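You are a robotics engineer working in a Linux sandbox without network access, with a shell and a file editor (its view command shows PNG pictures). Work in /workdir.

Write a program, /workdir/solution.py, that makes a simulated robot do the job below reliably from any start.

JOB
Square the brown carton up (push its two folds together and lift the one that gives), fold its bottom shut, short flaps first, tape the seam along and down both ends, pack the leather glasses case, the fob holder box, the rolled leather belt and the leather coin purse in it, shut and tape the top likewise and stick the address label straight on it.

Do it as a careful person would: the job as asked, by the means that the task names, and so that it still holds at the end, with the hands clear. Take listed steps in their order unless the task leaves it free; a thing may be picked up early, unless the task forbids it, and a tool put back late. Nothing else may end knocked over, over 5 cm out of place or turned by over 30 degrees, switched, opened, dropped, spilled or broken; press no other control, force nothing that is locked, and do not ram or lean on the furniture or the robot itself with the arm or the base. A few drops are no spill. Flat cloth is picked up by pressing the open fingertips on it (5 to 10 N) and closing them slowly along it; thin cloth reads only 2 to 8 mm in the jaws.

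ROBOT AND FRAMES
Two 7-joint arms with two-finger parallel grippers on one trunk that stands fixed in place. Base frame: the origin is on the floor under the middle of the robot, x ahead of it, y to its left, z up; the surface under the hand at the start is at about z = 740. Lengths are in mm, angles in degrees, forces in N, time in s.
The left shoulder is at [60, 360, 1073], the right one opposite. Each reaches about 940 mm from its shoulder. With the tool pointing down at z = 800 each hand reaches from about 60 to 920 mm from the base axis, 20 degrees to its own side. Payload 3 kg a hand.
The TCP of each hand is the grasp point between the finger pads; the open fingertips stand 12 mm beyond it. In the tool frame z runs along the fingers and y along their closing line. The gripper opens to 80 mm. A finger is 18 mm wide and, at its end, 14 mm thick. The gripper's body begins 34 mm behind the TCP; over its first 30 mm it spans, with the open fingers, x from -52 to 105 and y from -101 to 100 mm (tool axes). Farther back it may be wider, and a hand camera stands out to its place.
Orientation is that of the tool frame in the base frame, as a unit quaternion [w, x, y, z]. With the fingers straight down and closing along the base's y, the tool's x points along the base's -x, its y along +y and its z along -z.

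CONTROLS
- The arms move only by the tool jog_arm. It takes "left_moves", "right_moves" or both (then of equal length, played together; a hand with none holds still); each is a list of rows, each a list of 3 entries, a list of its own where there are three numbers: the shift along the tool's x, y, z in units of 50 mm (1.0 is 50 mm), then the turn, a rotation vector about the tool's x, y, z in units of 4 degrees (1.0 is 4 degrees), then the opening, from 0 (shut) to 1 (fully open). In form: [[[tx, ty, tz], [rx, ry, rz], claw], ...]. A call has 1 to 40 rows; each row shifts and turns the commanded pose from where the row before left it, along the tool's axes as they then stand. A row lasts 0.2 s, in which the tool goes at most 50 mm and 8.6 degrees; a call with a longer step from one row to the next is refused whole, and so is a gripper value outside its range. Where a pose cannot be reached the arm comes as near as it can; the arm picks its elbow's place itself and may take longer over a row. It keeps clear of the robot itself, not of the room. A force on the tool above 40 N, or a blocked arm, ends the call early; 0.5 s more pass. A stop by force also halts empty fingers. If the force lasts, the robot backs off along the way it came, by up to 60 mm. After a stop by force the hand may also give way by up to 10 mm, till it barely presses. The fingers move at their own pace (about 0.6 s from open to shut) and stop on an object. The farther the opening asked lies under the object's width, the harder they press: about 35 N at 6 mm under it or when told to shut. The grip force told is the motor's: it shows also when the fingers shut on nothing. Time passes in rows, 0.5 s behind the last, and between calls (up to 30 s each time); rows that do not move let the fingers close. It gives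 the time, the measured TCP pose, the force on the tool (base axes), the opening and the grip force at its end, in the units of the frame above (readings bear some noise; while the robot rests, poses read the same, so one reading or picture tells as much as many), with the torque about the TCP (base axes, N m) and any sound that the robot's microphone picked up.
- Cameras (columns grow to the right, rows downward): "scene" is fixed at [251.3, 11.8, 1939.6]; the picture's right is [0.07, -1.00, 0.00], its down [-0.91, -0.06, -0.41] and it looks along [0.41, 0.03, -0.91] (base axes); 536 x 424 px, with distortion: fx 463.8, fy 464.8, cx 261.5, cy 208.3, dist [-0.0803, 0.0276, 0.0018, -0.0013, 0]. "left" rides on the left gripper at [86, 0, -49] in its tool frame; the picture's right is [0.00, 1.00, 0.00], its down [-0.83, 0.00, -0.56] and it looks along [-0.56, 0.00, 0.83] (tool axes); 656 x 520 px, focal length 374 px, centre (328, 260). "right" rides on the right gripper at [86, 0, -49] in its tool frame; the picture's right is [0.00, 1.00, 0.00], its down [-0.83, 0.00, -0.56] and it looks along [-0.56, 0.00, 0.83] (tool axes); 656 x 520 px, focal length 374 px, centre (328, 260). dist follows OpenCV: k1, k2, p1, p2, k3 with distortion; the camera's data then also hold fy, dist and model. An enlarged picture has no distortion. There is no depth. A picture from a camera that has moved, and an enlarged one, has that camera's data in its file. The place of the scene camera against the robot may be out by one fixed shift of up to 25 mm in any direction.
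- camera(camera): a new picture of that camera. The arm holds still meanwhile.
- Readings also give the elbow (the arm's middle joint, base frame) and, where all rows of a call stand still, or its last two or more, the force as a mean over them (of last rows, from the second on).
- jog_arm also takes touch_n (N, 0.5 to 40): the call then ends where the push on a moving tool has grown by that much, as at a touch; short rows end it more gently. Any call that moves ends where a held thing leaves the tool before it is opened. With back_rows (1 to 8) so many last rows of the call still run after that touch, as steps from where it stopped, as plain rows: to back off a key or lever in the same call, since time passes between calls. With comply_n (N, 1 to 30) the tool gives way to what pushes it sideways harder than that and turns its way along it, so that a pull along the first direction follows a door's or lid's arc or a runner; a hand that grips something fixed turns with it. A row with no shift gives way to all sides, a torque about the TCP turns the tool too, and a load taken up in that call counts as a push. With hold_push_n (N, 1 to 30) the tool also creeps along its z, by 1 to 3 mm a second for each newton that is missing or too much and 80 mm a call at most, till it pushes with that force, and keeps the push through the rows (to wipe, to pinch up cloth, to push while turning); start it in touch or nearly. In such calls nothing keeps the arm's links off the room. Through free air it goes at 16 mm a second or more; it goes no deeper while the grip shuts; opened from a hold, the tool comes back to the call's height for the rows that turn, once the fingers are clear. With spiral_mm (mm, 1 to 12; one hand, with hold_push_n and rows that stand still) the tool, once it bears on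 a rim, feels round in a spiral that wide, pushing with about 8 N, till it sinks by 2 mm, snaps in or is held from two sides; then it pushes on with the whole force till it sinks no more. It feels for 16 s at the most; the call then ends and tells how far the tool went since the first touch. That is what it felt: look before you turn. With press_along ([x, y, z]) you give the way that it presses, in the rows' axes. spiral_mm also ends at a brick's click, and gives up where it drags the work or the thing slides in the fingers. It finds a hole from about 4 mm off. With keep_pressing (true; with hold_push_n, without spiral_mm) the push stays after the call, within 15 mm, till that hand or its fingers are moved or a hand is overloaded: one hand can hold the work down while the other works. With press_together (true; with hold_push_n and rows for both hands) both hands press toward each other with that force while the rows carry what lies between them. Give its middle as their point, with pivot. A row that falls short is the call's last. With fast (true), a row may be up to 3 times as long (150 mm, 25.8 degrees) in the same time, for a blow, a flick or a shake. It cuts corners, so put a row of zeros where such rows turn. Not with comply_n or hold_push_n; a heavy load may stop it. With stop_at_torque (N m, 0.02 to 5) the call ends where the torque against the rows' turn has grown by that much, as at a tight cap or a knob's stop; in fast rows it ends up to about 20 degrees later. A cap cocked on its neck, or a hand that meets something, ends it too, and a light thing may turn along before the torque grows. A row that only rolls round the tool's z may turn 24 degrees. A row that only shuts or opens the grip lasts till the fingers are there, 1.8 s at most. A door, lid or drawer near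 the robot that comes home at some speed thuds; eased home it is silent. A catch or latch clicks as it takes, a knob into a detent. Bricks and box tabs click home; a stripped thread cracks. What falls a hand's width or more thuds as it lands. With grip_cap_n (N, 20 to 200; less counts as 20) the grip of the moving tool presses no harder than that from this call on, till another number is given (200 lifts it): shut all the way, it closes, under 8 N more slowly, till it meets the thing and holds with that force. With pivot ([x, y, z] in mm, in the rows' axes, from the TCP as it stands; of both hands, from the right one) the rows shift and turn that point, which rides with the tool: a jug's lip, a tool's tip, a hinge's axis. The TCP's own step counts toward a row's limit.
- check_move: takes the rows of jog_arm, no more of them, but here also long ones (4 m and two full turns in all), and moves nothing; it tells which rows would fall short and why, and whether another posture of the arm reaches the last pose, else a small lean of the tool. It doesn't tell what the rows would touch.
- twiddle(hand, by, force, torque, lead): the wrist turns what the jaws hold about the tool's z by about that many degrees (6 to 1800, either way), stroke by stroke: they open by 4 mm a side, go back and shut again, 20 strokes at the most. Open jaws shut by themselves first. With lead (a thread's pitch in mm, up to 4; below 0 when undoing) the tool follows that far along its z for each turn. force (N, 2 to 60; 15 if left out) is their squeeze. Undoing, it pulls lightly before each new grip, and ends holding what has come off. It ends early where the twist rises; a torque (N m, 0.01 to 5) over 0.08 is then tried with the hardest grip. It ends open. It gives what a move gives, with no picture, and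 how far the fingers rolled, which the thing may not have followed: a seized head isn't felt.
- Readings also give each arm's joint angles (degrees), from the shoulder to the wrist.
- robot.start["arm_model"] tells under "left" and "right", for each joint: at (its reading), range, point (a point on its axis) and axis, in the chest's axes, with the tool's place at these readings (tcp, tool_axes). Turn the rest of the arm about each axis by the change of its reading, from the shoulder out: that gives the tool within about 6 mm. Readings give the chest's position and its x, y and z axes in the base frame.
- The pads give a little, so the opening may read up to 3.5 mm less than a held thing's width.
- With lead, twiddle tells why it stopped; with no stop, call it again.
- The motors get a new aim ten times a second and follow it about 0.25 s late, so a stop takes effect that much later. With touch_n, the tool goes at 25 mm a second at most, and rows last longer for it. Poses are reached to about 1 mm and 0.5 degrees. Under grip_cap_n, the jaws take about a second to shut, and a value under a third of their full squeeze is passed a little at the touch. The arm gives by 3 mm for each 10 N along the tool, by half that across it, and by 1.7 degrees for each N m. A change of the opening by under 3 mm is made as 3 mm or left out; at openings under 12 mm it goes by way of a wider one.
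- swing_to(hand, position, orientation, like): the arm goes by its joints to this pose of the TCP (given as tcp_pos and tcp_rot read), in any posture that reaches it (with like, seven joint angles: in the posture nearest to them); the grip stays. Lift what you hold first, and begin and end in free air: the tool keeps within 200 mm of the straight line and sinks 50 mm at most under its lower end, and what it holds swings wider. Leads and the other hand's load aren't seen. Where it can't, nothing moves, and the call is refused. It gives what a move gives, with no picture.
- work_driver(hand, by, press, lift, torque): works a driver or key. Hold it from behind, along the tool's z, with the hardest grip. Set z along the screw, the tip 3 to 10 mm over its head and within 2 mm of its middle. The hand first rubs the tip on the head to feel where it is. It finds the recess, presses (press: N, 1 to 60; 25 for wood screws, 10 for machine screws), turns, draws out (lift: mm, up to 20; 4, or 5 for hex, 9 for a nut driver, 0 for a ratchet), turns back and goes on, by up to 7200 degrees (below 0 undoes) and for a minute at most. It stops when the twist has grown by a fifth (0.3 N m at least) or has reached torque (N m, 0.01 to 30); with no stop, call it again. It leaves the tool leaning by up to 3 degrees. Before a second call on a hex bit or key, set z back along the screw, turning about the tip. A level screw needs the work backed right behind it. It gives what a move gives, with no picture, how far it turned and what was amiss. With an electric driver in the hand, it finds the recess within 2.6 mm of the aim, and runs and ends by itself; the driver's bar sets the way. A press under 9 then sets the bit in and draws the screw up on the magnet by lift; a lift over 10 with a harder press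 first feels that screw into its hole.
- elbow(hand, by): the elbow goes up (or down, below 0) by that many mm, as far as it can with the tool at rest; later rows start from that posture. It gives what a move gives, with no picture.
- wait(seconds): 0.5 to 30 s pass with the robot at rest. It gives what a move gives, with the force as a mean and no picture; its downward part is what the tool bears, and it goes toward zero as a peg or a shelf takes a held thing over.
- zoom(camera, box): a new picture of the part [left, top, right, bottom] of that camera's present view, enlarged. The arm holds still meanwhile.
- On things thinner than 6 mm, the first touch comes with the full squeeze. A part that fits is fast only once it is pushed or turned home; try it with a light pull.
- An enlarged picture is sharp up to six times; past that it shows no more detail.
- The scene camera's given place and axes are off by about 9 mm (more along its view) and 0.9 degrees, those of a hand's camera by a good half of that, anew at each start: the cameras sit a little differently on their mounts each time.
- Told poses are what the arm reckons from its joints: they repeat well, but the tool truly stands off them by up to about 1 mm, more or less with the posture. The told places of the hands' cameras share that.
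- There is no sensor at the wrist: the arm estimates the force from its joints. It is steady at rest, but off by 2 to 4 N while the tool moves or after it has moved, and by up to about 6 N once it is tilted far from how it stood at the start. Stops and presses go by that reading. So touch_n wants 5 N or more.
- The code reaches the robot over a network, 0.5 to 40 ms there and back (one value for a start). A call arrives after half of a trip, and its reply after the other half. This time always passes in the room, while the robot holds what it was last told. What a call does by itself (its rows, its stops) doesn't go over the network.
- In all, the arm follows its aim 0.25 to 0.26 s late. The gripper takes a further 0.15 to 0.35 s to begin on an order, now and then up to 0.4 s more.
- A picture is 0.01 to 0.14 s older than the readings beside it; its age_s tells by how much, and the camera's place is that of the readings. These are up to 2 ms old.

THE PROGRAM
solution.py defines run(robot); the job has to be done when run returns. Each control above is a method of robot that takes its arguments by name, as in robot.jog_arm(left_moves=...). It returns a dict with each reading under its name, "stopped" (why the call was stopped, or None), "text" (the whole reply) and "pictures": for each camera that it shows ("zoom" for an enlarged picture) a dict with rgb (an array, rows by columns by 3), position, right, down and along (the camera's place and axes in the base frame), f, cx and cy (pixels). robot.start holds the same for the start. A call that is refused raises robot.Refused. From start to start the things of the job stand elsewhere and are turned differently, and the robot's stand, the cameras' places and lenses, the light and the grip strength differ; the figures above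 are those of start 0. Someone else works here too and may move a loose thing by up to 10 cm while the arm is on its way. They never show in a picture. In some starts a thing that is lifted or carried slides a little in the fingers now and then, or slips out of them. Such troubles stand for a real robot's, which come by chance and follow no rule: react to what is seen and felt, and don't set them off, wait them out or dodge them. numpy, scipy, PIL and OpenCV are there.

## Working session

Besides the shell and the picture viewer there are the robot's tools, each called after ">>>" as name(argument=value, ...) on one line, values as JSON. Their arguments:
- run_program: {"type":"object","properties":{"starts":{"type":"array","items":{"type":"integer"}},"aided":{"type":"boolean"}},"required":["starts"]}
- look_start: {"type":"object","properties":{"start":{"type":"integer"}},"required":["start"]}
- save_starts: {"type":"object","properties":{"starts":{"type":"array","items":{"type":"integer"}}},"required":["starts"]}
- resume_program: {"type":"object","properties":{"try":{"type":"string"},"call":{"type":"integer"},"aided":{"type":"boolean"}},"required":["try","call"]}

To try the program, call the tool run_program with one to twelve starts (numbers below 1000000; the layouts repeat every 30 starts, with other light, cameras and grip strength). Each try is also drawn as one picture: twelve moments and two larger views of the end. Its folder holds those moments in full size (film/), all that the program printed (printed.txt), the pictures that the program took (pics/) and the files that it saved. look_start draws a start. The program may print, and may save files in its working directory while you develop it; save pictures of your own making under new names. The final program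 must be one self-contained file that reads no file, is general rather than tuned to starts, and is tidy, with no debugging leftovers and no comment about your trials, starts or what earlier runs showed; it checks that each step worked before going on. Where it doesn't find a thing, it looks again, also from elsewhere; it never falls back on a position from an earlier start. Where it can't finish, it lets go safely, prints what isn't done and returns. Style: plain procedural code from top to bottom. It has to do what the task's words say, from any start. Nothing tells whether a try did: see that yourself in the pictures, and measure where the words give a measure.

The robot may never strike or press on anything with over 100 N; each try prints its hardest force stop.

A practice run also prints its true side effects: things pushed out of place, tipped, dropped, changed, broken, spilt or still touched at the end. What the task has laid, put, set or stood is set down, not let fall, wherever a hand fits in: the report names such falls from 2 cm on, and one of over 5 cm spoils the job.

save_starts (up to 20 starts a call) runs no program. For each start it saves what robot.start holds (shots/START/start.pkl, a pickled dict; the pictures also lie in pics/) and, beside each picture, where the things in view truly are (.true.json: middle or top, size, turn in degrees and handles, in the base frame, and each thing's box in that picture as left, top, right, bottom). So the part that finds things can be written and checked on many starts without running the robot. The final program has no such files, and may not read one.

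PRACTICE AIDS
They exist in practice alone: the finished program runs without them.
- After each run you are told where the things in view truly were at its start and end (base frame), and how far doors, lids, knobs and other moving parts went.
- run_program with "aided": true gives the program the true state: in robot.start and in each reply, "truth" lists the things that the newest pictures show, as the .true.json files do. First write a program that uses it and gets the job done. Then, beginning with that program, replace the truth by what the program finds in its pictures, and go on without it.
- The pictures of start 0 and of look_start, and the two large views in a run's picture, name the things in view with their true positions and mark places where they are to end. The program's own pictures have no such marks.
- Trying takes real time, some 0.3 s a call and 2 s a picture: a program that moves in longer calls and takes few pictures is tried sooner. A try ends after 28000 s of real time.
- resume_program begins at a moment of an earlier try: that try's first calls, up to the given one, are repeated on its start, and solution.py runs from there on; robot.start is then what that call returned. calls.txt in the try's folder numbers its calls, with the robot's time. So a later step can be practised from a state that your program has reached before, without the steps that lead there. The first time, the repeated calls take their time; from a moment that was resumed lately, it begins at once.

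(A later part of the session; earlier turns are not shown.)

```bash
cd /workdir; cat src/4_vision.py src/5_erect.py
```

```text
# ---------------------------------------------------------------- finding things

def cover(picture, shape):
    """The pixels that a shape covers."""
    mask = np.zeros(picture.rgb.shape[:2], np.uint8)
    for solid in shape:
        pixels = np.clip(project(picture, solid), -4000, 4000)
        cv2.fillConvexPoly(mask, cv2.convexHull(np.int32(pixels * 16)), 1, shift=4)
    return mask


def tints(picture):
    """Each pixel's redness, blueness and lightness (log ratios) against the green table's."""
    logs = np.log(cv2.GaussianBlur(picture.rgb.astype(np.float32), (0, 0), 1.0) + 4)
    red, blue, light = logs[..., 0] - logs[..., 1], logs[..., 2] - logs[..., 1], logs[..., 1]
    green = (red + blue < -0.2) & (red < 0.02) & (blue < 0) & (light > 3.6)
    if green.mean() > 0.1 or picture.camera not in bot.green:
        bot.green[picture.camera] = [np.median(layer[green]) for layer in (red, blue, light)]
    return [layer - table for layer, table in zip((red, blue, light), bot.green[picture.camera])]


def evidence(picture, colour, hidden=()):
    """How much each pixel speaks for (up to 1) or against (down to -1) a colour; 0 where it is hidden."""
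    red, blue, light = tints(picture)
    if colour == 'brown':
        grey = np.clip((red - 0.08) / 0.06, 0, 1)
        score = np.clip((red - blue - 0.31) / 0.12, 0.6 * grey - 1, 1)
        score[(red > 0.8) | (red + blue < -0.15)] = -0.4
    elif colour == 'not green':
        score = (np.maximum(red, blue) - 0.17) / 0.08
    elif colour == 'red':
        score = np.minimum(red - 0.7, red + blue - 0.45) / 0.12
    elif colour == 'blue':
        score = np.minimum(blue - red - 0.05, blue - 0.15) / 0.1
    elif colour == 'dark brown':
        score = np.minimum(np.minimum(red + blue - 0.34, 0.75 - red), red - blue + 0.1) / 0.06
    elif colour == 'white':
        score = np.minimum(light - 0.1, 2 * (0.35 - red + blue)) / 0.15
    else:
        tan = cv2.GaussianBlur(red + 0.35 * blue, (0, 0), 1.5)
        wood = (red - blue > 0.35) & (red < 0.6) & (cover(picture, shape_at(BOARD, *BOARD.at)) > 0)
        tan -= np.median(tan[wood]) if wood.sum() > 500 else 0.26
        score = np.minimum(np.minimum(tan - 0.032, 0.13 - tan) / 0.02, (light + 0.25) / 0.1)
    return np.float32(np.clip(score, -1, 1) * (1 - cover(picture, [*picture.hands, *hidden])))


def agreement(views, shape):
    """The evidence inside a shape's outlines, less that just outside them; near 2 for a perfect match."""
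    inside, outside = [], []
    for picture, score in views:
        mask = cover(picture, shape)
        reach = int(max(6, 5 * picture.f / max(80, np.linalg.norm(shape[0].mean(0) - picture.place))))
        rim = cv2.dilate(mask, np.ones((2 * reach + 1,) * 2)) - mask
        core = cv2.erode(mask, np.ones((2 * reach + 1,) * 2))
        inside.append(score[(mask > core) & (score != 0)])
        outside.append(score[(rim > 0) & (score != 0)])
    inside, outside = np.concatenate(inside), np.concatenate(outside)
    return inside.mean() - outside.mean() if min(len(inside), len(outside)) > 200 else 0.0


def mismatch(views, shape):
    """The evidence against a shape, summed over the pixels that it covers."""
    masks = [cover(picture, shape) for picture, _ in views]
    return -sum(cv2.mean(score, mask)[0] * cv2.countNonZero(mask) for (_, score), mask in zip(views, masks))


def refine(views, model, values, steps):
    """Adjust the values that have a step, till the model's shape covers the most evidence."""
    values, steps = vec(*values), vec(*steps)
    free = np.eye(len(values))[steps > 0] * steps

    def cost(change):
        return mismatch(views, model(*(values + change @ free)))

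    best = np.zeros(len(free))
    for size in 1, -0.4, 0.15:
        simplex = best + np.vstack([0 * best, size * np.eye(len(best))])
        best = minimize(cost, best, method='Nelder-Mead', options={
            'initial_simplex': simplex, 'xatol': 0.02, 'fatol': 1e9, 'maxfev': 80 * len(best)}).x
    return values + best @ free


def search(views, model, level, yaws, region):
    """The place and yaw in a region (x from, to, y from, to) at which a model's plan fits best."""
    cell, reach = 3.0, 75
    xs, ys = (np.arange(low, high + cell, cell) for low, high in (region[:2], region[2:]))
    grid = np.stack(np.meshgrid(xs[0] + cell * np.arange(-reach, len(xs) + reach),
                                ys[0] + cell * np.arange(-reach, len(ys) + reach), [level]), -1)[:, :, 0]
    plan = sum(cv2.remap(cv2.blur(score, (3, 3)), np.float32(project(picture, grid)), None, cv2.INTER_LINEAR)
               for picture, score in views)
    best = -np.inf, None
    for yaw in yaws:
        mask = np.zeros((2 * reach + 1,) * 2, np.uint8)
        for solid in model(0, 0, yaw):
            cv2.fillConvexPoly(mask, cv2.convexHull(np.int32(np.round(solid[:, :2] / cell) + reach)), 1)
        rim = cv2.dilate(mask, np.ones((7, 7))) - mask
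        scores = cv2.matchTemplate(plan, np.float32(mask / mask.sum() - 0.6 * rim / rim.sum()), cv2.TM_CCORR)
        _, top, _, (i, j) = cv2.minMaxLoc(scores)
        if top > best[0]:
            best = top, (xs[i], ys[j], yaw)
    return best[1]


def locate(item, pictures, region, hidden=()):
    """A thing's place and yaw from pictures, and how well its shape agrees with them."""
    views = [(picture, evidence(picture, item.colour, hidden)) for picture in pictures]

    def model(x, y, yaw):
        return shape_at(item, x, y, yaw)

    rough = search(views, model, item.level + item.top, range(-90, item.period - 90, 10), region)
    x, y, yaw = refine(views, model, rough, (5, 5, 5 * (item.period > 10)))
    return vec(x, y, wrap(yaw, item.period)), agreement(views, model(x, y, yaw))


# ---------------------------------------------------------------- looking at the carton

WORKPLACE = vec(648, -35, 0)        # where the carton stands, seam along x, while it is shut and taped
CLEAR = 1060                        # hands at this height pass over everything


def withdraw():
    """Lift both hands clear of the work, then take each to its own side and open it."""
    paths = {}
    for hand, side in SIDE.items():
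        (x, y, z), rotation = bot.aim[hand]
        z = max(z, CLEAR)
        paths[hand] = [(vec(x, y, z), rotation), (vec(min(x, 660), side * max(side * y, 240), z), rotation, 1)]
    move(**paths)


def carton_views(target, yaw=65):
    """Both hands look at the carton from their own sides."""
    withdraw()
    for hand, side in SIDE.items():
        swing(hand, look_pose(target, -side * yaw, 420), [20, 10, 0, 100, 0, 70, 20 - yaw])
    hidden = placed([block(296, 206, TABLE, TABLE + 40)], *BOARD.at)
    hidden += placed([drum(58, TABLE, TABLE + 60, *HUB[:2]), block(310, 60, TABLE, TABLE + 55, 0, -30)], *GUN.at)
    return [(picture, evidence(picture, 'brown', hidden)) for picture in map(take, SIDE)]


def find_lying(angle):
    """Place, yaw and opening angle of the carton where it lies."""
    for target, yaw in (vec(680, 0, 790), 65), (vec(700, 0, 830), 35):
        views = carton_views(target, yaw)
        fits = []
        for guess in {2, angle}:
            rough = search(views, lambda *at: lying(*at, guess), TABLE + WIDE * sin(guess) * 0.6 + 8,
                           range(-60, 61, 10), (540, 900, -100, 260))
            values = refine(views, lying, (*rough, guess), (8, 8, 4, 3))
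            fits.append((agreement(views, lying(*values)), values))
        bot.quality, values = max(fits, key=lambda fit: fit[0])
        if bot.quality > 1.0:
            return values
    raise Failed('the lying carton was not found')


def find_standing(level, guess):
    """Place, yaw, wall angle and upper flaps of the standing carton, starting from a guess at them."""
    def model(*values):
        return standing(level, *values)

    for yaw in 65, 35:
        views = carton_views(vec(*guess[:2], level), yaw)
        for ways in [(0, 0)], [(x, y) for x in (-70, 0, 70) for y in (-70, 0, 70)]:
            fits = []
            for way in ways:
                values = vec(guess[0] + way[0], guess[1] + way[1], *guess[2:])
                values = refine(views, model, values, (20, 20, 10, 8, 0, 0, 0, 0))
                fits.append((agreement(views, model(*values)), values))
            values = max(fits, key=lambda fit: fit[0])[1]
            for flap in np.eye(8)[[4, 6, 5, 7]]:
                values = min((values + flap * (fold - values @ flap) for fold in (values @ flap, -60, -30, 0, 30, 60, 90)),
                             key=lambda other: round(mismatch(views, model(*other)) / 150))
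            values = refine(views, model, values, (4, 4, 2, 2, 8, 8, 8, 8))
            values[4:] = np.minimum(values[4:], 90)
            bot.quality = agreement(views, model(*values))
            if bot.quality > 1.1:
                values[2] = wrap(values[2], 180)
                return values
    raise Failed('the standing carton was not found')


# ---------------------------------------------------------------- squaring the carton up

def slide_flat(at, goal):
    """Press a fingertip of each hand on the flat carton and take it to a goal (x, y, yaw)."""
    def fingers(part, height):
        x, y, yaw = at + (goal - at) * part
        return {hand: (*by_tip(vec(x, y, TABLE + height + thick) + across * heading(yaw + 90),
                               down(-SIDE[hand] * 90)), 0)
                for hand, across, thick in ((LEFT, 82, 8), (RIGHT, -105, 12))}

    move(**fingers(0, 60))
    move(**fingers(0, -5), step=12, rest=1)
    move(**in_step(fingers(part, -5) for part in np.linspace(0.2, 1, 5)), step=12)
    move(**fingers(1, 60), step=20)


def in_step(moments):
    """Each hand's list of waypoints from a series of moments that name both hands."""
    moments = list(moments)
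    return {hand: [moment[hand] for moment in moments] for hand in moments[0]}


def push_folds(x, y, yaw):
    """Push the flat carton's folds together and lift the right one, so that the tube opens."""
    ahead, left = heading(yaw), heading(yaw + 90)

    def fingers(angle, slide, press, lift=0):
        fixed = vec(x, y, TABLE + lift) - 12 * ahead + (LONG / 2 - slide) * left
        giving = fixed - (LONG + WIDE * cos(angle)) * left + (4.6 + WIDE * sin(angle)) * Z
        lean = np.interp(angle, [55, 78], [8, 18])
        return {LEFT: (*by_tip(fixed - press * left + (1.7 + 18 * sin(lean)) * Z,
                               turn(ahead, -lean) @ down(yaw - 90), x=-9), 0),
                RIGHT: (*by_tip(giving + press * left, turn(ahead, 8) @ down(yaw + 90), x=-9), 0)}

    move(**fingers(2, 0, -10, 40))
    move(**fingers(2, 0, -10), step=10)
    move(**in_step(fingers(angle, 0, 8) for angle in (2, 3, 5, 8)), step=3)
    move(**in_step(fingers(angle, np.interp(angle, [10, 60], [0, 125]), np.interp(angle, [12, 30], [4, 1]))
                   for angle in np.linspace(12, 78, 15)), step=6, sweep=2)
    move(**in_step(fingers(angle, np.interp(angle, [36, 60], [45, 125]), 0) for angle in range(72, 35, -6)), step=8)
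    apart = {LEFT: shifted(LEFT, 8 * left), RIGHT: shifted(RIGHT, -35 * left)}
    move(**apart, step=6)


def open_carton():
    """Bring the flat carton between the board and the tape gun, and open it where it lies."""
    goal = vec(612, min(shape_at(BOARD, *BOARD.at)[0][:, 1].min() - 36, 200) - LONG / 2, 0)
    angle = 2
    for _ in range(7):
        values = find_lying(angle)
        if values[3] > 16:
            return values
        if (abs(values[:3] - goal) > (10, 6, 3)).any():
            slide_flat(values[:3], goal)
        else:
            push_folds(*values[:3])
            angle = 32
    raise Failed('the carton did not open')


def stand_up(x, y, yaw, angle):
    """Pinch the upper bottom flap and tip the carton onto its far end. Gives where it should then be."""
    height = WIDE * sin(angle) + 1.5 * CARD
    hinge = vec(x, y, TABLE + height) - LONG_HINGE * heading(yaw) - WIDE / 2 * cos(angle) * heading(yaw + 90)
    goal = vec(WORKPLACE[0] + height / 2, 0, 0)

    def holding(tilt, part, lift, back=0):
        course = yaw * (1 - part)
        along = heading(course) * cos(tilt) - Z * sin(tilt)
        place = (hinge + (goal - hinge) * part) * vec(1, 1, 0)
        place[2] = TABLE + (2 * LONG_HINGE + FLAP) * sin(tilt) + height * cos(tilt) + lift
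        return place - along * (FLAP - 15 + back), tool(along, np.cross(heading(course + 90), along))

    bend = 10
    bend_lift = hinge[2] - holding(bend, 0, 0)[0][2] + (FLAP - 15) * sin(bend)
    ready(LEFT)
    swing(RIGHT, holding(bend, 0, bend_lift + 130, 70), [54, 27, -6, 137, -126, 63, 78])
    go(RIGHT, (*holding(bend, 0, bend_lift - 5, 50), 0.55))
    go(RIGHT, holding(bend, 0, bend_lift - 3), step=12)
    grip(RIGHT, 0)
    if not 1 < opening(RIGHT) < 8:
        raise Failed('the flap was missed')
    go(RIGHT, [holding(tilt, part, lift) for tilt, part, lift in
               ((12, 0, 8), (25, 0.1, 12), (40, 0.3, 12), (55, 0.5, 12), (70, 0.75, 12), (90, 1, 14))], step=15, sweep=4)
    go(RIGHT, holding(90, 1, -2), step=5, rest=2)
    grip(RIGHT, 0.4)
    go(RIGHT, shifted(RIGHT, 60 * Z), step=15)
    return vec(WORKPLACE[0], 0, -90, angle, 0, 0, 0, 0)


def squeeze_standing(x, y, yaw, angle, most):
    """Push the standing carton's two folds together till its walls meet at the angle most."""
    course = wrap(yaw + angle / 2 + 90, 180) - 90       # along the folds' bisector, to the right

    def fingers(now, part, gap, lift=0):
        middle = vec(x, y, 0) + (vec(WORKPLACE[0], 0, 0) - vec(x, y, 0)) * part + (BOTTOM_UP + 16 + lift) * Z
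        way = course + (-90 - course) * part
        diagonal = LONG * heading(way - now / 2) + WIDE * heading(way + now / 2)
        moment = {}
        for hand, side in SIDE.items():
            along = side * heading(way) * cos(10) - Z * sin(10)
            point = middle - side * (diagonal / 2 + (2 + gap) * heading(way))
            moment[hand] = (*by_tip(point, tool(along, np.cross(along, Z)), x=9), 0)
        return moment

    for hand in SIDE:
        ready(hand)
        swing(hand, fingers(angle, 0, 60, 170)[hand], SIDEWAYS)
    move(**fingers(angle, 0, 25))
    move(**fingers(angle, 0, 0), step=8)
    rest = max(angle, 0.6 * most)
    move(**in_step(fingers(now, min(1, (now - angle) / min(30, most - angle)), 0)
                   for now in np.linspace(angle, most, 16)[1:]), step=4, rest=3)
    move(**in_step(fingers(now, 1, 0) for now in np.linspace(most, rest - 12, 9)), step=6)
    move(**fingers(rest - 12, 1, 40), step=15)
    return vec(WORKPLACE[0], 0, -90 - rest / 2, rest, 0, 0, 0, 0)


SIDEWAYS = [5, 42, -5, 104, 88, 82, 33]


def align(values, level):
    """Pinch both long flaps and set the open carton square at the workplace, its seam along x."""
    goal = vec(*WORKPLACE, 90.5 if level == BOTTOM_UP else values[3], *values[4:])

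    def pinch(at, height):
        x, y, yaw, angle = at[:4]
        offset = heading(yaw + angle) * WIDE / 2 + heading(yaw + 90) * CARD / 2 + heading(yaw) * 55
        return {hand: (vec(x, y, level + LONG_HINGE + FLAP - 18 + height) + side * offset, down(yaw), 0.5)
                for hand, side in SIDE.items()}

    def shut(moment):
        return {hand: (*goal[:2], 0) for hand, goal in moment.items()}

    withdraw()
    move(**pinch(values, 70))
    move(**pinch(values, 0), step=15)
    move(**shut(pinch(values, 0)), rest=3)
    if not all(1 < opening(hand) < 8 for hand in SIDE):
        raise Failed('a flap was missed')
    move(**in_step([shut(pinch(values + (goal - values) * part, 3)) for part in np.linspace(0, 1, 9)]
                   + [shut(pinch(goal, -1))]), step=10, sweep=4, rest=1)
    move(**pinch(goal, -1), rest=2)
    move(**pinch(goal, 70), step=20)
    return goal


def square_carton(values):
    """Fold the standing tube beyond square, so that it springs back to square, and align it."""
    most = 135
    for _ in range(6):
        values = find_standing(BOTTOM_UP, values)
        if (abs(values[:4] - (*WORKPLACE, 90)) < (8, 10, 4, 2.5)).all():
            return values
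        if values[3] < 87.5:
            values = squeeze_standing(*values[:4], most)
            most = 137
        else:
            values = align(values, BOTTOM_UP)
    raise Failed('the carton did not stay square')


def survey():
    pictures = calibrate_cameras()
    for item, hand, region in (BOARD, LEFT, (600, 860, 200, 480)), (GUN, RIGHT, (560, 900, -480, -100)):
        item.at, quality = locate(item, [picture for picture in pictures if picture.camera == hand], region)
        if quality < 0.8:
            raise Failed(f'the {item.name} was not found')
```

```bash
cd /workdir; cat src/6_shut.py src/7_pack.py
```

```text
# ---------------------------------------------------------------- folding an end shut
# At a flap, a fingertip's place is (inward, up) from the flap's hinge.

def carton_axes(values):
    return vec(values[0], values[1], 0), heading(values[2]), heading(values[2] + 90)


def fold_short_flaps(values, level):
    """Each hand bends one short flap beyond level with one finger; then the left hand takes over both."""
    middle, seam, left = carton_axes(values)
    depth = {LEFT: 10, RIGHT: 1} if level == UPRIGHT else {LEFT: 14, RIGHT: 14}     # the contents are in the way

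    def fingers(inward, up, lean=0, sink=0):
        moment = {}
        for hand, end, aside, roll in (LEFT, -1, 15, -12), (RIGHT, 1, -30, 20):
            point = middle + end * (LONG / 2 - inward) * seam + aside * left
            point[2] = level + SHORT_HINGE + up + 9 * sin(abs(roll)) - sink * depth[hand]
            rotation = turn(seam, roll) @ turn(left, -lean * (end > 0)) @ tool(-Z, -end * seam)
            moment[hand] = (*by_tip(point, rotation, y=47), 1)
        return moment

    withdraw()
    move(**fingers(-28, 105, 15))
    move(**fingers(-28, 42, 15), step=25)
    move(**in_step([fingers(-9, 42, 12), fingers(10, 36, 8), fingers(24, 20, 3), fingers(30, 1), fingers(31, -2, sink=1)]),
         step=6, rest=1)
    move(left=fingers(24, 30)[LEFT], right=fingers(28, -4)[RIGHT], step=10)
    go(LEFT, [fingers(15, 75)[LEFT], on_short_flaps(values, level, -16, 75), on_short_flaps(values, level, -16, 48)], step=25)
    go(LEFT, [on_short_flaps(values, level, along, up) for along, up in ((-8, 32), (-2, 14), (0, -2 - depth[RIGHT] * 0.7))],
       step=5, rest=1)
    go(RIGHT, [fingers(22, 30)[RIGHT], fingers(0, 105, 10)[RIGHT]], step=20)


def on_short_flaps(values, level, along, up, aside=27):
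    """Pose of the left hand with an open finger over each short flap."""
    middle, seam, left = carton_axes(values)
    point = middle + aside * left + along * seam + (level + SHORT_HINGE + up) * Z
    return (*by_tip(point, turn(seam, -14) @ tool(-Z, seam)), 1)


def on_flap_edge(hand, values, level, fold, depth):
    """Pose of a hand whose shut fingertips bear on the free edge of the long flap on its side."""
    middle, seam, left = carton_axes(values)
    side = SIDE[hand]
    point = middle + side * (WIDE / 2 + CARD / 2 * cos(fold) - FLAP * sin(fold)) * left
    point += 42 * seam * (hand == RIGHT)
    point[2] = level + LONG_HINGE + FLAP * cos(fold) + np.interp(fold, [0, 60, 90], [0, CARD, CARD + 5])
    rotation = tool(-Z * cos(28) - side * left * sin(28), side * seam)
    return (*by_tip(point + depth * rotation[:, 2], rotation, x=-2), 0)


def fold_long_flaps(values, level):
    """Bring the right long flap over the short ones, which the left hand holds till then; then the left one.

    The long flaps are pressed on their edges, so that the push also holds the carton to the table."""
    middle, seam, left = carton_axes(values)

    def backing(gap, up):
        point = middle - (WIDE / 2 + CARD + gap) * left + (level + LONG_HINGE + up) * Z
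        return (*by_tip(point, tool(-Z * cos(28) + left * sin(28), -seam), x=-9), 1)

    def stroke(hand, folds, press=3):
        return [on_flap_edge(hand, values, level, fold, press) for fold in folds]

    go(RIGHT, stroke(RIGHT, [values[4]], -50) + stroke(RIGHT, [values[4]], -12), step=25)
    go(RIGHT, stroke(RIGHT, np.linspace(values[4], 41, 6)), step=4)
    go(LEFT, [on_short_flaps(values, level, 0, up, aside) for up, aside in ((18, 30), (45, 46), (100, 54))]
       + stroke(LEFT, [values[6]], -60), step=20)
    go(RIGHT, stroke(RIGHT, [50, 60, 70, 80, 90]) + stroke(RIGHT, [90], 8), step=4, rest=1)
    go(RIGHT, stroke(RIGHT, [75, 60, 45, 30], -2) + stroke(RIGHT, [25], -35), step=10)
    go(RIGHT, [backing(25, 80), backing(15, -20)], step=25)
    go(RIGHT, backing(0, -20), step=8)
    go(LEFT, stroke(LEFT, [values[6]], -12), step=20)
    go(LEFT, stroke(LEFT, np.linspace(values[6], 90, 10)) + stroke(LEFT, [90], 8), step=4, rest=1)
    go(LEFT, stroke(LEFT, [75, 60, 45, 30], -2) + stroke(LEFT, [25], -60), step=10)
    go(RIGHT, backing(30, 0), step=15)


def shut_end(values, level):
    """Fold the upper flaps, short ones first. Gives the carton's values afterwards."""
    fold_short_flaps(values, level)
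    fold_long_flaps(values, level)
    return find_standing(level, vec(*values[:4], 40, 87, 40, 87))


# ---------------------------------------------------------------- taping

GUN_GRIP = vec(-38, -18, 0), tool(vec(sin(25), 0, -cos(25)), -Y)    # the hand's pose in the gun's frame
GUN_PLACES = 560, 900, -500, -100
GUN_POSTURE = [10, 10, 1, 115, 0, 50, -170]


def on_gun(at, back=0):
    """The hand's pose on the gun where it lies, or so far back along the fingers."""
    rotation = turn(Z, at[2])
    place = vec(at[0], at[1], GUN_LEVEL) + rotation @ (GUN_GRIP[0] - back * GUN_GRIP[1][:, 2])
    return place, rotation @ GUN_GRIP[1]


def with_roller(point, seam, lean):
    """The hand's pose that has the gun's roller at a point, its handle leaning toward the robot."""
    ahead, side = -Z * cos(lean) + seam * sin(lean), Z * sin(lean) + seam * cos(lean)
    axes = np.column_stack([ahead, side, np.cross(ahead, side)])
    return point + axes @ (GUN_GRIP[0] - ROLLER), axes @ GUN_GRIP[1]


def held_hub():
    """The pixels of the held gun's red hub in the hand's camera; they change if the gun slides."""
    picture, (place, rotation) = take(RIGHT), pose(RIGHT)
    hub = cover(picture, [(GUN.shape[0] - GUN_GRIP[0]) @ GUN_GRIP[1] @ rotation.T + place])
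    red, green, blue = cv2.GaussianBlur(picture.rgb, (0, 0), 2).transpose(2, 0, 1).astype(int)
    return (red - green > 3 * abs(green - blue)) & (cv2.dilate(hub, np.ones((101, 101))) > 0)


def gun_slid(hub):
    bot.quality = (held_hub() != hub).sum()
    return bot.quality > 7000


def pick_gun():
    swing(RIGHT, on_gun(GUN.at, 260), GUN_POSTURE)
    for back in 260, 130, 80, 80:
        aimed = GUN.at
        go(RIGHT, (*on_gun(aimed, back), 0.7), rest=1)
        at, quality = locate(GUN, [take(RIGHT)], GUN_PLACES)
        if quality < 0.8:
            raise Failed('the tape gun was not found')
        GUN.at = at
        if back == 80 and (abs(at - aimed) < 4).all():
            break
    go(RIGHT, on_gun(GUN.at, 40), step=25)
    if go(RIGHT, on_gun(GUN.at), step=6, touch_n=15):
        grip(RIGHT, 0)
    if not 15 < opening(RIGHT) < 28:
        raise Failed('the tape gun was missed')
    hub = held_hub()
    go(RIGHT, [shifted(RIGHT, 30 * Z), shifted(RIGHT, 220 * Z)], step=20)
    return hub


def return_gun(home):
    place, rotation = on_gun(home)
    swing(RIGHT, with_roller(vec(600, -270, 980), X, 0), [0, 7, 0, 108, 65, 88, -117])
    go(RIGHT, [(place + 220 * Z, rotation), (place + 25 * Z, rotation)], step=30)
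    go(RIGHT, (place - 10 * Z, rotation), step=3, touch_n=10)
    grip(RIGHT, 0.6)
    go(RIGHT, on_gun(home, 120), step=25)
    GUN.at = home


def lay_tape(values, level, hub):
    """Roll tape up the far wall, along the seam and down the near wall, and cut it there.

    The left hand holds the flaps down, first across the seam ahead of the roller and then beside it."""
    middle, seam, left = carton_axes(values)
    top, wall = level + LID, LONG / 2 + CARD
    rest = np.clip(min(values[4], values[6]) - 3, 15, 75)

    def roller(along, up, lean=0):
        return with_roller(middle + along * seam + (top + up) * Z, seam, lean)

    def across(up, claw, aside=0):
        point = middle - 70 * seam + aside * left + (top + up) * Z
        return (*by_tip(point, turn(left, -12) @ tool(-Z, left), x=9), claw)

    def edge(fold):
        return WIDE / 2 + CARD * cos(fold) - FLAP * sin(fold)

    def closing(fold):
        """The fingers follow the flaps' edges inward as they press them down."""
        half = np.clip(edge(fold) - max(edge(rest) - 40, -5), 8, 40)
        return across((FLAP - max(0, half - edge(fold)) / sin(fold)) * cos(fold) + 2 * sin(fold) - 3, half / 40)

    def beside(up, aside=0):
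        point = middle - 10 * seam + (62 + aside) * left + (top + up) * Z
        return (*by_tip(point, tool(-Z * cos(33) - left * sin(33), seam), x=9), 1)

    go(RIGHT, with_roller(vec(740, -190, top + 30), seam, 10))
    go(LEFT, [across(120, 1), across(FLAP * cos(rest) + 12, 1)])
    go(LEFT, [closing(fold) for fold in np.linspace(rest, 85, 12)] + [across(-9, 0.2)], step=4, rest=1)
    go(RIGHT, [roller(wall + 25, 20, 10), roller(wall + 20, -46)], rest=1)
    if gun_slid(hub):
        raise Failed('the tape gun slid in the fingers')
    for gap in 0, -4, -8:
        if hears('rip', RIGHT, roller(wall + gap, -46), step=3, rest=2):
            break
    else:
        raise Failed('the tape did not catch on the far wall')
    go(RIGHT, [roller(wall + along, up) for along, up in
               ((gap, -12), (3, 3), (0, 14), (-7, 11), (-12, 8), (-45, 8))], step=4)
    go(LEFT, [across(40, 0.2), across(70, 1, 200), beside(60, 120), beside(20)], step=30)
    go(LEFT, beside(-9), step=6, rest=1)
    go(RIGHT, [roller(-20, 8, 25), roller(-96, 8, 40)], step=6, sweep=3)
    go(RIGHT, [roller(-wall - gap, up, lean) for gap, up, lean in
               ((1, 5, 43), (7, 0, 46), (8, -8, 49), (2, -14, 52), (0, -20, 53), (0, -40, 53))], step=3, sweep=1.5)
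    cutting = (3, -42, 46), (6, -44, 40), (45, -44, 40), (80, -44, 25), (120, -44, 5)
    if not hears('snap', RIGHT, [roller(-wall - gap, up, lean) for gap, up, lean in cutting], step=8, sweep=2.5):
        raise Failed('the tape was not cut')
    go(RIGHT, roller(-wall - 90, 40, 5), step=25)
    go(LEFT, [beside(40), beside(120, 200)], step=30)


def taped(values, level):
    """Look whether tape covers the seam and 40 mm of each end wall."""
    middle, seam, left = carton_axes(values)
    top, end = middle + (level + LID) * Z, (LONG / 2 + CARD) * seam

    def contrast(picture, spot):
        red, blue, _ = tints(picture)
        strip = np.float32(project(picture, spot + np.outer([-15, -10, 10, 15, -46, -38, 38, 46], left)))
        orange = cv2.remap(red - blue, strip[None], None, cv2.INTER_LINEAR)[0]
        return np.median(orange[:4]) - np.median(orange[4:])

    withdraw()
    swing(RIGHT, (vec(680, -240, 1050), down(180)), GUN_POSTURE)
    go(RIGHT, look_pose(top + end - 30 * Z, 180, 230), rest=1)
    far = take(RIGHT)
    go(RIGHT, (vec(660, -260, CLEAR), down(180)))
    ready(LEFT)
    go(LEFT, look_pose(top - end - 10 * Z, 0, 270, 15), rest=1)
    near = take(LEFT)
    found = [max(contrast(far, top + along * seam), contrast(near, top + along * seam)) for along in range(-90, 91, 20)]
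    found += [contrast(picture, top + side * end - depth * Z)
              for picture, side in ((far, 1), (near, -1)) for depth in (14, 32, 52)]
    bot.quality = np.round(100 * vec(*found))
    return min(np.delete(found, [12, 15])) > 0.2


def tape_end(values, level):
    withdraw()
    ready(LEFT)
    lay_tape(values, level, pick_gun())
    return_gun(GUN.at)
    return find_standing(level, vec(*values[:4], 90, 90, 90, 90))
# ---------------------------------------------------------------- turning the carton over and packing it

def turn_over(values):
    """Hold the long walls between the open fingertips of both hands and roll the carton upright."""
    start = vec(*values[:3])
    between, goal = vec(WORKPLACE[0], -3, 0), vec(*WORKPLACE)

    def hands(at, height, gap, roll=0, lean=14):
        middle, seam, left = carton_axes(at)
        moment = {}
        for hand, side in SIDE.items():
            rotation = turn(seam, side * lean) @ turn(left, roll) @ tool(-side * left, side * seam)
            point = middle + height * Z + side * (WIDE / 2 + CARD + gap + 9 * sin(lean)) * left
            moment[hand] = (*by_tip(point, rotation), 1)
        return moment

    low, squeeze = BOTTOM_UP - 20, -7
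    ready(RIGHT)
    swing(LEFT, hands(start, 960, 60)[LEFT], [-3, 55, 15, 80, 52, 75, -130])
    swing(RIGHT, hands(start, 960, 60)[RIGHT], [1, 36, 19, 115, 105, 43, -150])
    move(**hands(start, 888, 15))
    move(**in_step([hands(start, 888, squeeze), hands(start, 896, squeeze), hands(between, 896, squeeze),
                    hands(between, 888, squeeze), hands(between, 888, 6)]), step=6)
    move(**hands(between, low, 6), step=15)
    move(**hands(between, low, squeeze), step=4, rest=1)
    move(**in_step([hands(between, low + 40, squeeze), hands(between, 925, squeeze, lean=0)]), step=15, sweep=4)
    move(**in_step(hands(between, 925, squeeze, roll, 0) for roll in (60, 120, 180)), sweep=6)
    move(**in_step([hands(goal, 880, squeeze, 180, 0), hands(goal, UPRIGHT + 50, squeeze, 180)]), step=12, sweep=4)
    move(**hands(goal, UPRIGHT + 19, squeeze, 180), step=5, rest=1)
    move(**hands(goal, UPRIGHT + 19, 12, 180), step=6)
    move(**hands(goal, 980, 40, 180))
    return vec(*goal, 90, 0, 0, 0, 0)


def at_long_flaps(values, inward, up, lean):
    """Poses of both hands' shut fingertips, each at the long flap on its side."""
    middle, seam, left = carton_axes(values)
    moment = {}
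    for hand, side in SIDE.items():
        point = middle + side * ((WIDE / 2 - inward) * left - 20 * seam) + (UPRIGHT + LONG_HINGE + up) * Z
        moment[hand] = (*by_tip(point, tool(-Z * cos(lean) - side * left * sin(lean), side * seam)), 0)
    return moment


def spread_flaps(values, most):
    """Bend both long top flaps outward to an angle. Gives the carton's values afterwards."""
    def tips(fold):
        radius = np.interp(-fold, [0, 90, 125], [55, 48, 42])
        return at_long_flaps(values, radius * sin(fold) + 9 * cos(fold), radius * cos(fold) - 4 * sin(fold), 20)

    inside = 22 + FLAP * sin(max(0, values[4], values[6]))
    withdraw()
    move(**at_long_flaps(values, inside, 110, 20))
    move(**at_long_flaps(values, inside, 55, 20), step=12)
    move(**in_step(map(tips, np.linspace(0, most, 6))), step=6)
    move(**in_step([tips(most / 2), at_long_flaps(values, -15, 130, 20)]), step=15)
    return find_standing(UPRIGHT, vec(*values[:4], most / 2, values[5], most / 2, values[7]))


def raise_flaps(values, most):
    """Bend both spread flaps inward to an angle. Gives the carton's values afterwards."""
    def tips(fold):
        return at_long_flaps(values, 54 * sin(fold) - 11 * cos(fold), 54 * cos(fold) + 8 * sin(fold), 30)

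    withdraw()
    move(**in_step([at_long_flaps(values, -92, 100, 30), at_long_flaps(values, -90, 12, 30)]), step=25)
    move(**in_step(map(tips, np.linspace(-70, most, 6))), step=6)
    move(**in_step([tips(-20), at_long_flaps(values, -55, 60, 30), at_long_flaps(values, -55, 130, 30)]), step=12)
    return find_standing(UPRIGHT, vec(*values[:4], -8, values[5], -8, values[7]))


def stand_flaps(values):
    """Make both long flaps rest just outside upright, where the short ones pass between them."""
    most = 20
    for _ in range(6):
        folds = values[[4, 6]]
        if folds.max() > -1:
            values, most = spread_flaps(values, -55), most - 10
        elif folds.min() < -15:
            values = raise_flaps(values, most)
            most += max(0, -1.3 * (7 + values[[4, 6]].max()))
        else:
            return values
    raise Failed('the long flaps did not stay upright')


GRIP_DEPTH = 14             # how far the fingertips reach down an item's sides
CARRY = 945                 # the TCP's height at which a held item clears the spread flaps


def over_item(item, height):
    """The hand's pose with its fingertips at a height over an item's top, closing across its width."""
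    yaw = -45 if item.period < 180 else wrap(item.at[2] + 70, 180) - 70
    return by_tip(vec(*item.at[:2], item.level + item.size[2] + height), down(yaw))


def see_item(item, around, reach, hidden):
    """Take a picture, and place an item that lies within reach of a point. Tells whether it was seen."""
    x, y = around[:2]
    picture = take(LEFT)
    for _ in range(2):
        at, quality = locate(item, [picture], (x - reach, x + reach, y - reach, y + reach), hidden)
        on_board = abs((at - BOARD.at) * vec(1, 1, 0) @ turn(Z, BOARD.at[2]))[:2] < (145, 100)
        level, item.level = item.level, BOARD_TOP if on_board.all() else TABLE
        if level == item.level:
            break
    if quality > 0.7:
        item.at = at
    return quality > 0.7


def pick_item(item, hidden):
    """Find an item, follow it while the hand comes down, and lift it. Tells whether that worked."""
    for target, yaw in (BOARD.at[:2], 0), ((700, 200), -30), ((740, 450), 20), (BOARD.at[:2], -90):
        go(LEFT, (*look_pose(vec(*target, BOARD_TOP), yaw, 350), 1), rest=1)
        if see_item(item, target, 220, hidden):
            break
    else:
        raise Failed(f'the {item.name} was not found')
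    for height in 90, 20, 20:
        aimed = item.at
        go(LEFT, over_item(item, height), rest=1)
        if not see_item(item, aimed, 60, hidden):
            break
        if height == 20 and np.linalg.norm((item.at - aimed)[:2]) < 4:
            if go(LEFT, over_item(item, -GRIP_DEPTH), step=6, touch_n=10):
                grip(LEFT, 0, grip_cap_n=22)
                if holds(item):
                    go(LEFT, shifted(LEFT, 50 * Z), step=15, rest=1)
                    return holds(item)
                grip(LEFT, 1)
            break
    back_off(LEFT, 60 * Z)
    return False


def holds(item):
    return -10 < opening(LEFT) - item.size[1] < 5


def lower_item(item, values, along, floor):
    """Take the held item down into the carton as far as the hand fits, and let go of it there."""
    middle, seam, _ = carton_axes(values)
    rotation = down(values[2] - 180 * (along < 0))      # the camera has room only toward the middle

    def at(height):
        return middle + along * seam + height * Z, rotation

    place, held = bot.aim[LEFT]
    half_way = held @ turn(turn_between(held, rotation), 0.5)
    go(LEFT, [(vec(min(place[0], 760), place[1] - 30, CARRY), half_way), at(CARRY)], step=30)
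    take(LEFT)
    lowest = max(floor + item.size[2] - GRIP_DEPTH + TIP - 1, 805)
    go(LEFT, at(lowest + 30), step=15)
    go(LEFT, at(lowest), step=5, rest=1)
    grip(LEFT, (item.size[1] + 9) / 80)
    go(LEFT, at(CARRY), step=15)
    take(LEFT)


def pack(values):
    floor = TABLE + 2 * CARD + 1
    carton = standing(UPRIGHT, *values)
    for item, along, below in (CASE, -7, 0), (FOB_BOX, -45, 30), (BELT, 38, 30), (PURSE, 42, 58):
        if not any(pick_item(item, carton) for _ in range(5)):
            raise Failed(f'the {item.name} could not be picked up')
        lower_item(item, values, along, floor + below)
    grip(LEFT, 1, grip_cap_n=200)
```

```bash
cd /workdir; cat src/8_label.py src/hook.py; echo ------; cat dev/x3.py; echo -----; cat dev/x4.py; cat dev/mk.sh; cat dev/show.py
```

```text
# ---------------------------------------------------------------- labelling

FEEDER_PLACES = 600, 950, -580, -280
LABEL_ASIDE = 28            # from the seam to the label's middle


def on_label(at, back=0):
    """The hand's pose on the label's free tab, its pads in a plane through the peel bar."""
    along = heading(at[2])
    rotation = tool(along - Z, along + Z)
    return by_tip(vec(*at[:2], LABEL_TOP) - 33 * along - (5 + back) * rotation[:, 2], rotation)


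def see_label(region):
    at, quality = locate(LABEL, [take(RIGHT)], region)
    if quality > 1.0:
        LABEL.at = at
    return quality > 1.0


def peel_label():
    """Pinch the label's tab and draw the label off its feeder."""
    ready(RIGHT)
    for yaw in 0, -35, 35:
        go(RIGHT, look_pose(vec(770, -420, LABEL_TOP), yaw, 300), rest=1)
        if see_label(FEEDER_PLACES):
            break
    else:
        raise Failed('the label was not found')
    elbow = 1 if LABEL.at[2] < 0 else -1        # to the side that keeps the wrist bent
    swing(RIGHT, on_label(LABEL.at, 180), [-45 * elbow, 50, 48 * elbow, 112, -125 * elbow, 35, -85 - 75 * elbow])
    for back in 110, 45, 45, 45:
        aimed = LABEL.at
        go(RIGHT, (*on_label(aimed, back), 0.7), step=25, rest=1)
        if not see_label(FEEDER_PLACES):
            raise Failed('the label was lost from sight')
        if back == 45 and (abs(LABEL.at - aimed) < 2.5).all():
            break
    if not go(RIGHT, on_label(LABEL.at), step=5, touch_n=8):
        raise Failed('the hand touched the feeder')
    grip(RIGHT, 0)
    go(RIGHT, on_label(LABEL.at, 60), step=4)
    go(RIGHT, on_label(LABEL.at, 180), step=15, rest=1)
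    take(RIGHT)


def stick_label(values):
    """Lay the label down from its far end, hold it while the fingers leave it, and press it on all over."""
    middle, seam, left = carton_axes(values)
    spot = middle + LABEL_ASIDE * left + (UPRIGHT + LID) * Z

    def laying(along, up, claw=0):
        return spot + along * seam + up * Z, tool(seam - Z, seam + Z), claw

    def pressing(along, up, aside=0):
        rotation = turn(left, 12) @ tool(-Z, -left)
        return (*by_tip(spot + along * seam + aside * left + up * Z, rotation, x=9), 0.35)

    swing(RIGHT, laying(-30, 210), [18, 28, 16, 115, -101, 28, -147])
    go(RIGHT, laying(-10, 120), step=20, rest=2)
    take(RIGHT)
    go(RIGHT, [laying(along, up) for along, up in ((-10, 97), (-15, 87), (-30, 72), (-42, 52), (-50, 30))], step=4, rest=1)
    take(RIGHT)
    swing(LEFT, pressing(45, 200, 200), [10, 10, 1, 115, 0, 50, -170])
    go(LEFT, [pressing(70, 60, 80), pressing(48, 20)], step=25)
    go(LEFT, pressing(48, -7), step=5, rest=1)
    grip(RIGHT, 0.3)
    go(RIGHT, [laying(-70, 30, 0.3), laying(-90, 40, 0.3), laying(-110, 60, 0.3)], step=4)
    take(RIGHT)
    go(RIGHT, [laying(-130, 160, 0.3), (vec(560, -260, 1040), bot.aim[RIGHT][1])])
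    for along in 23, 0, -23, -46:
        go(LEFT, [pressing(along + 23, 12), pressing(along, 20), pressing(along, -6)], step=8, rest=1)
    go(LEFT, pressing(-46, 60), step=20)


def labelled(values):
    """Look how far the label on the carton's top is turned against the seam."""
    x, y = values[:2]
    withdraw()
    ready(LEFT)
    go(LEFT, look_pose(vec(x, y, UPRIGHT + LID), 0, 260, -10), rest=1)
    LABEL.level = UPRIGHT + LID
    at, quality = locate(LABEL, [take(LEFT)], (x - 80, x + 80, y - 60, y + 60))
    return quality > 1.0 and abs(at[2] - values[2]) < 4


# ================================================================ development hooks (never in the final build)
import pickle, os, time, sys
from PIL import Image
np.set_printoptions(precision=1, suppress=True, linewidth=170)
D = SimpleNamespace(n=0, truth={}, fresh={}, seen=[], log=None, verbose=False, t0=0)
def log(*a):
    print(*a, file=D.log); D.log.flush()
def note(r):
    if r.get('truth') is not None and r.get('pictures'):
        D.seen = []
        for t in r['truth']:
            n = t['name'].replace('brown carton ', ''); D.truth[n] = D.fresh[n] = t; D.seen.append(n)
_command, _move, _take, _swing = command, move, take, swing
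def command(name, **kw):
    D.n += 1
    r = _command(name, **kw); note(r)
    odd = [l[:170] for l in r['text'].split('\n') if 'heard' in l or 'reach' in l or 'stopped' in l]
    if odd and name != 'check_move': log('  !', D.n, odd)
    return r
def caller():
    f = sys._getframe(2)
    while f.f_code.co_name in ('go', 'hears', 'grip', 'move', 'ready', 'overhead', 'take', 'swing', 'split') or f.f_code.co_name.startswith('<'): f = f.f_back
    return '%s:%d' % (f.f_code.co_name, f.f_lineno)
def margin(h):
    q = np.array(bot.reading[h + '_joint angles']); lo = np.array([-164, -99, -164, 6, -164, -33, -209]); hi = np.array([164, 99, 164, 174, 164, 179, 119])
    return np.minimum(q - lo, hi - q).min()
def hands(left, right): return {h: p if isinstance(p, list) else [p] for h, p in ((LEFT, left), (RIGHT, right)) if p is not None}
def move(left=None, right=None, **pace):
    who = caller(); paths = hands(left, right)
    try: done = _move(left, right, **pace)
    except Failed:
        log('  FAIL', who, *[np.round(bot.reading[h + '_joint angles']).astype(int) for h in paths], *[pose(h)[0] for h in paths], 'F', *[force(h) for h in paths]); raise
    for h in paths:
        e = pose(h)[0] - bot.aim[h][0]; m = margin(h)
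        if D.verbose or np.linalg.norm(e) > 2.5 or m < 4 or not done:
            log('%d %s %s (%.0f %.0f %.0f) e(%.0f %.0f %.0f) F(%.0f %.0f %.0f) o%.0f' % (D.n, who, h[0], *pose(h)[0], *e, *force(h), opening(h)), np.round(bot.reading[h + '_joint angles']).astype(int) if m < 8 else '')
    return done
def take(camera):
    p = _take(camera)
    pickle.dump(dict(pic=vars(p), who=caller(), truth={n: D.truth[n] for n in D.seen}, fix=bot.fix, reading={k: v for k, v in bot.reading.items() if k not in ('pictures', 'truth', 'arm_model')}), open('p_%03d.pkl' % D.n, 'wb'))
    return p
def joints(): log('  q', *[np.round(bot.reading[h + '_joint angles']).astype(int) for h in SIDE])
def state(tag=''):
    o = []
    for n in D.seen:
        t = D.truth[n]
        if 'now' in t and abs(t['now']) > 1.5 and (n not in ('left wall', 'right wall') or 'back wall' not in D.seen): o.append('%s=%d' % (''.join(w[0] for w in n.split()), t['now']))
        elif n == 'brown carton': o.append('@%d,%d,%d y%s t%s' % (*t['centre'], t.get('yaw'), t.get('tilt')))
    log('  ##', D.n, tag, ' '.join(sorted(o)))
def peek(name, c=(680, 0, 800), rad=260):
    if not hasattr(D, 'scene'): D.scene = (bot.robot.start.get('pictures') or {}).get('scene') or command('camera', camera='scene')['pictures']['scene']
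    q = D.scene; d = vec(*c) - q['position']; u = vec(q['cx'], q['cy']) + q['f'] * vec(d @ q['right'], d @ q['down']) / (d @ q['along']); k = min(211, rad * q['f'] / np.linalg.norm(d)) * vec(1.26, 1)
    u = np.clip(u, k, vec(536, 424) - k); r = command('zoom', camera='scene', box=[int(e) for e in (*(u - k), *(u + k))])
    Image.fromarray(np.uint8(next(iter(r['pictures'].values()))['rgb'])).save('s_%s.png' % name); state(name)
def snap(h, name): Image.fromarray(take(h).rgb).save('s_%s.png' % name)
def keep():
    pickle.dump(dict(fix=bot.fix, green=bot.green, at={t.name: t.at for t in THINGS}), open('state.pkl', 'wb'))
def restore(run):
    import glob
    d = pickle.load(open(glob.glob('/workdir/runs/%03d_*' % run)[0] + '/state.pkl', 'rb')); bot.fix, bot.green = d['fix'], d['green']
    for t in THINGS: t.at = d['at'][t.name]
THINGS = BOARD, GUN, LABEL, CASE, FOB_BOX, BELT, PURSE
TN = {'order board': 'order board', 'tape gun': 'red tape gun', 'address label': 'address label', 'glasses case': 'leather glasses case', 'fob holder box': 'fob holder box', 'belt': 'rolled leather belt', 'coin purse': 'leather coin purse'}
_locate, _find_lying, _find_standing = locate, find_lying, find_standing
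def locate(item, *a, **k):
    at, q = _locate(item, *a, **k); t = D.truth.get(TN[item.name])
    log('  see', D.n, item.name, at, 'q%.1f' % q, *(['err', vec(*(at[:2] - t['centre'][:2]), wrap(at[2] - t['yaw'] - (90 if item in (BOARD, LABEL) else 0), item.period) * (item is not BELT))] if t else []))
    return at, q
def find_lying(*a, **k):
    v = _find_lying(*a, **k); t = D.truth.get('brown carton'); keep()
    log('  see', D.n, 'lying', v, 'q%.1f' % bot.quality, *(['err', v - vec(*t['centre'][:2], t['yaw'] + 90, 180 - D.truth['back wall']['now'])] if t and 'back wall' in D.truth else []))
    return v
def find_standing(*a, **k):
    D.fresh = {}; v = _find_standing(*a, **k); t = D.fresh; keep(); o = []
    for a, b in (('brown carton', 'back wall'), ('left wall', 'right wall')):
        if a in t and b in t: o = ['err', v[:2] - (vec(*t[a]['centre']) + t[b]['centre'])[:2] / 2]
    if 'brown carton' in t: o += ['yaw %.1f' % wrap(v[2] - t['brown carton']['yaw'], 180)]
    if 'back wall' in t: o += ['ang %.0f' % (180 - t['back wall']['now'])]
    log('  see', D.n, 'standing', np.round(v).astype(int), 'q%.1f' % bot.quality, *o, *['%s=%d' % (''.join(w[0] for w in n.split()[:2]), t[n]['now']) for n in sorted(t) if 'flap' in n and abs(t[n]['now']) > 2])
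    return v
_gun_slid, _taped = gun_slid, taped
def gun_slid(hub):
    d = _gun_slid(hub); log('  slip', D.n, bot.quality); return d
def taped(v, level):
    n = D.n; ok = _taped(v, level); log('  taped', D.n, ok, bot.quality.astype(int))
    import glob
    middle, seam, left = carton_axes(v); tag = 'T' if level == UPRIGHT else 'B'
    for f, e, name in zip(sorted(glob.glob('p_*.pkl'))[-2:], (1, -1), ('far', 'near')):
        rectify(SimpleNamespace(**pickle.load(open(f, 'rb'))['pic']), middle + (level + LID) * Z + e * 103.5 * seam, e * left, -Z, name + tag, k=2)
    return ok
def dev_begin(robot):
    D.log = open('log.txt', 'w'); D.t0 = time.time()
    bot.robot, bot.reading = robot, robot.start; note(robot.start)
    for h in SIDE:
        bot.aim[h] = pose(h); bot.claw[h] = 0 if robot.start[h + '_gripper_force'] > 5 else min(1, opening(h) / 80)
    bot.fix = {c: np.zeros(6) for c in SIDE}
def run(robot):
    dev_begin(robot)
    try: main()
    except Failed as e:
        log('FAILED', e); peek('fail', rad=400)
    log('real s %.0f robot s %.0f calls %d' % (time.time() - D.t0, bot.reading['t'], D.n))
_move1 = move
def stepwise(on=True):
    """split every move into one call per waypoint, with a log line and truth for each"""
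    global move
    def split(left=None, right=None, **pace):
        paths = hands(left, right)
        for k in range(max(map(len, paths.values()))):
            if not _move1(**{h: p[min(k, len(p) - 1)] for h, p in paths.items()}, **pace): return False
            if on == 2: command('camera', camera='scene'); state()
        return True
    move = split if on else _move1; D.verbose = bool(on)
def dry(fn, *a, **k):
    """run a step without moving: collect its waypoints and give them to check_move"""
    global move, take, swing
    saved = move, take, swing, dict(bot.aim), dict(bot.claw); seq = {h: [] for h in SIDE}; who = []
    def rec(left=None, right=None, **pace):
        paths = hands(left, right); n = max(map(len, paths.values()))
        for i in sorted({*range(0, n, max(1, n // 3)), n - 1}):
            for h in SIDE:
                if h in paths: bot.aim[h] = paths[h][min(i, len(paths[h]) - 1)][:2]
                seq[h].append(bot.aim[h])
            who.append(caller())
    move = rec; take = lambda h: None; swing = lambda h, g, j: rec(**{h: g})
    try: fn(*a, **k)
    finally: move, take, swing, bot.aim, bot.claw = saved
    rows, _ = plan_rows({h: s[:40] for h, s in seq.items()}, 1e4, 1e4)
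    r = command('check_move', **{h + '_moves': rows[h] for h in SIDE})
    return r['text'], who
from scipy.optimize import nnls
def gjk(a, b):
    if np.linalg.norm(a.mean(0) - b.mean(0)) > 330: return 200.
    d = (a[:, None] - b[None]).reshape(-1, 3); w, _ = nnls(np.vstack([d.T, 3e3 * np.ones(len(d))]), vec(0, 0, 0, 3e3), maxiter=2000)
    return np.linalg.norm(w @ d / w.sum())
def fine_hand(p, R, claw):
    o = {'slab': np.vstack([block(38, 200, -36, -34), block(52, 204, -85, -60), block(62, 120, -104, -100)]), 'box': block(24, 30, -82, -46, -41), 'cam': block(30, 26, -81, -47, 90), 'arm': block(60, 26, -100, -80, 55), 'wrist': drum(46, -260, -104)[::1]}
    for s in 1, -1: o['f%d' % s] = np.vstack([block(18, 14, 10, 12, 0, s * (claw * 40 + 7)), block(21, 26, -34, -20, 0, s * (claw * 40 + 13))])
    return {k: v @ R.T + p for k, v in o.items()}
def clearance(L, R_):
    a, b = fine_hand(*L), fine_hand(*R_)
    if getattr(D, 'gun', 0):
        for k, v in dict(roll=drum(56, -29, 29, *HUB[:2]), handle=HANDLE, head=block(120, 50, -29, 29, 95, -40)).items(): b[k] = (v - GUN_GRIP[0]) @ GUN_GRIP[1] @ R_[1].T + R_[0]
    return min((gjk(u, v), i, j) for i, u in a.items() for j, v in b.items())
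def offline(fn, *a, **k):
    """run a step on paper: least hand-to-hand clearance of each move"""
    global move, take, swing
    saved = move, take, swing, dict(bot.aim), dict(bot.claw)
    def rec(left=None, right=None, **pace):
        paths = hands(left, right); best = (999,)
        for i in range(max(map(len, paths.values()))):
            old = dict(bot.aim)
            for h in paths:
                g = paths[h][min(i, len(paths[h]) - 1)]; bot.aim[h] = g[:2]; bot.claw[h] = g[2] if len(g) > 2 else bot.claw[h]
            for f in (.25, .5, .75, 1):
                st = [(old[h][0] + f * (bot.aim[h][0] - old[h][0]), old[h][1] @ turn(turn_between(old[h][1], bot.aim[h][1]), f), bot.claw[h]) for h in SIDE]
                best = min(best, (*clearance(*st), i + f))
        if best[0] < 40: print('%s gap %.0f L.%s R.%s at %.2f' % (caller(), *best))
        return True
    move = rec; take = lambda h: None; swing = lambda h, g, j: rec(**{h: g})
    try: fn(*a, **k)
    finally: move, take, swing, bot.aim, bot.claw = saved
def rectify(p, origin, u, v, name, size=(160, 130), k=3):
    g = origin + np.stack(np.meshgrid(np.arange(-size[0] / 2, size[0] / 2, 1 / k), np.arange(-15, size[1] - 15, 1 / k)), -1) @ np.array([u, v])
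    im = cv2.remap(p.rgb, np.float32(project(p, g)), None, cv2.INTER_CUBIC)
    for d in range(0, size[1] - 15, 10): cv2.line(im, (0, (d + 15) * k), (30 if d % 50 else 70, (d + 15) * k), (0, 255, 255), 1)
    Image.fromarray(im).save('s_%s.png' % name)
------
def main():
    restore(82)
    v=vec(652,-35,0,90,90,90,90,90)
    D.verbose=True; withdraw(); ready(LEFT)
    peel_label(); joints(); stick_label(v); joints(); log(labelled(v)); peek('end',rad=150)
-----
def main():
    survey(); keep()
    v=stand_up(*open_carton())
    v=square_carton(v); peek('square')
    v=shut_end(v,BOTTOM_UP); peek('shut')
    D.verbose=True
    v=tape_end(v,BOTTOM_UP); peek('taped')
#!/bin/bash
# dev build: src parts + hook + experiment -> solution.py
cd /workdir; cat src/[0-9]_*.py src/hook.py "$@" > solution.py; python3 -m py_compile solution.py
#!/usr/bin/env python3
"""show.py [-r run] [-c cols] [-s scale] names... : log + montage of the last run"""
import sys,glob,os,argparse
sys.path.insert(0,'/workdir/tmp'); from mont import mont
a=argparse.ArgumentParser(); a.add_argument('-r'); a.add_argument('-c',type=int,default=3); a.add_argument('-s',type=float,default=.7); a.add_argument('-q',action='store_true'); a.add_argument('-t',type=int,default=60); a.add_argument('n',nargs='*'); a=a.parse_args()
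d=sorted(glob.glob('/workdir/runs/%s*'%(a.r or '')),key=lambda p:int(os.path.basename(p).split('_')[0]))[-1]
print(d)
if not a.q and os.path.exists(d+'/log.txt'): print(''.join(open(d+'/log.txt').readlines()[-a.t:]))
fs=[f for n in a.n for f in sorted(glob.glob(d+'/s_'+n+'.png'))] if a.n else sorted(glob.glob(d+'/s_*.png'))
if fs: mont(fs,'/workdir/tmp/m.png',a.c,a.s,labels=[os.path.basename(f)[2:-4] for f in fs])
```

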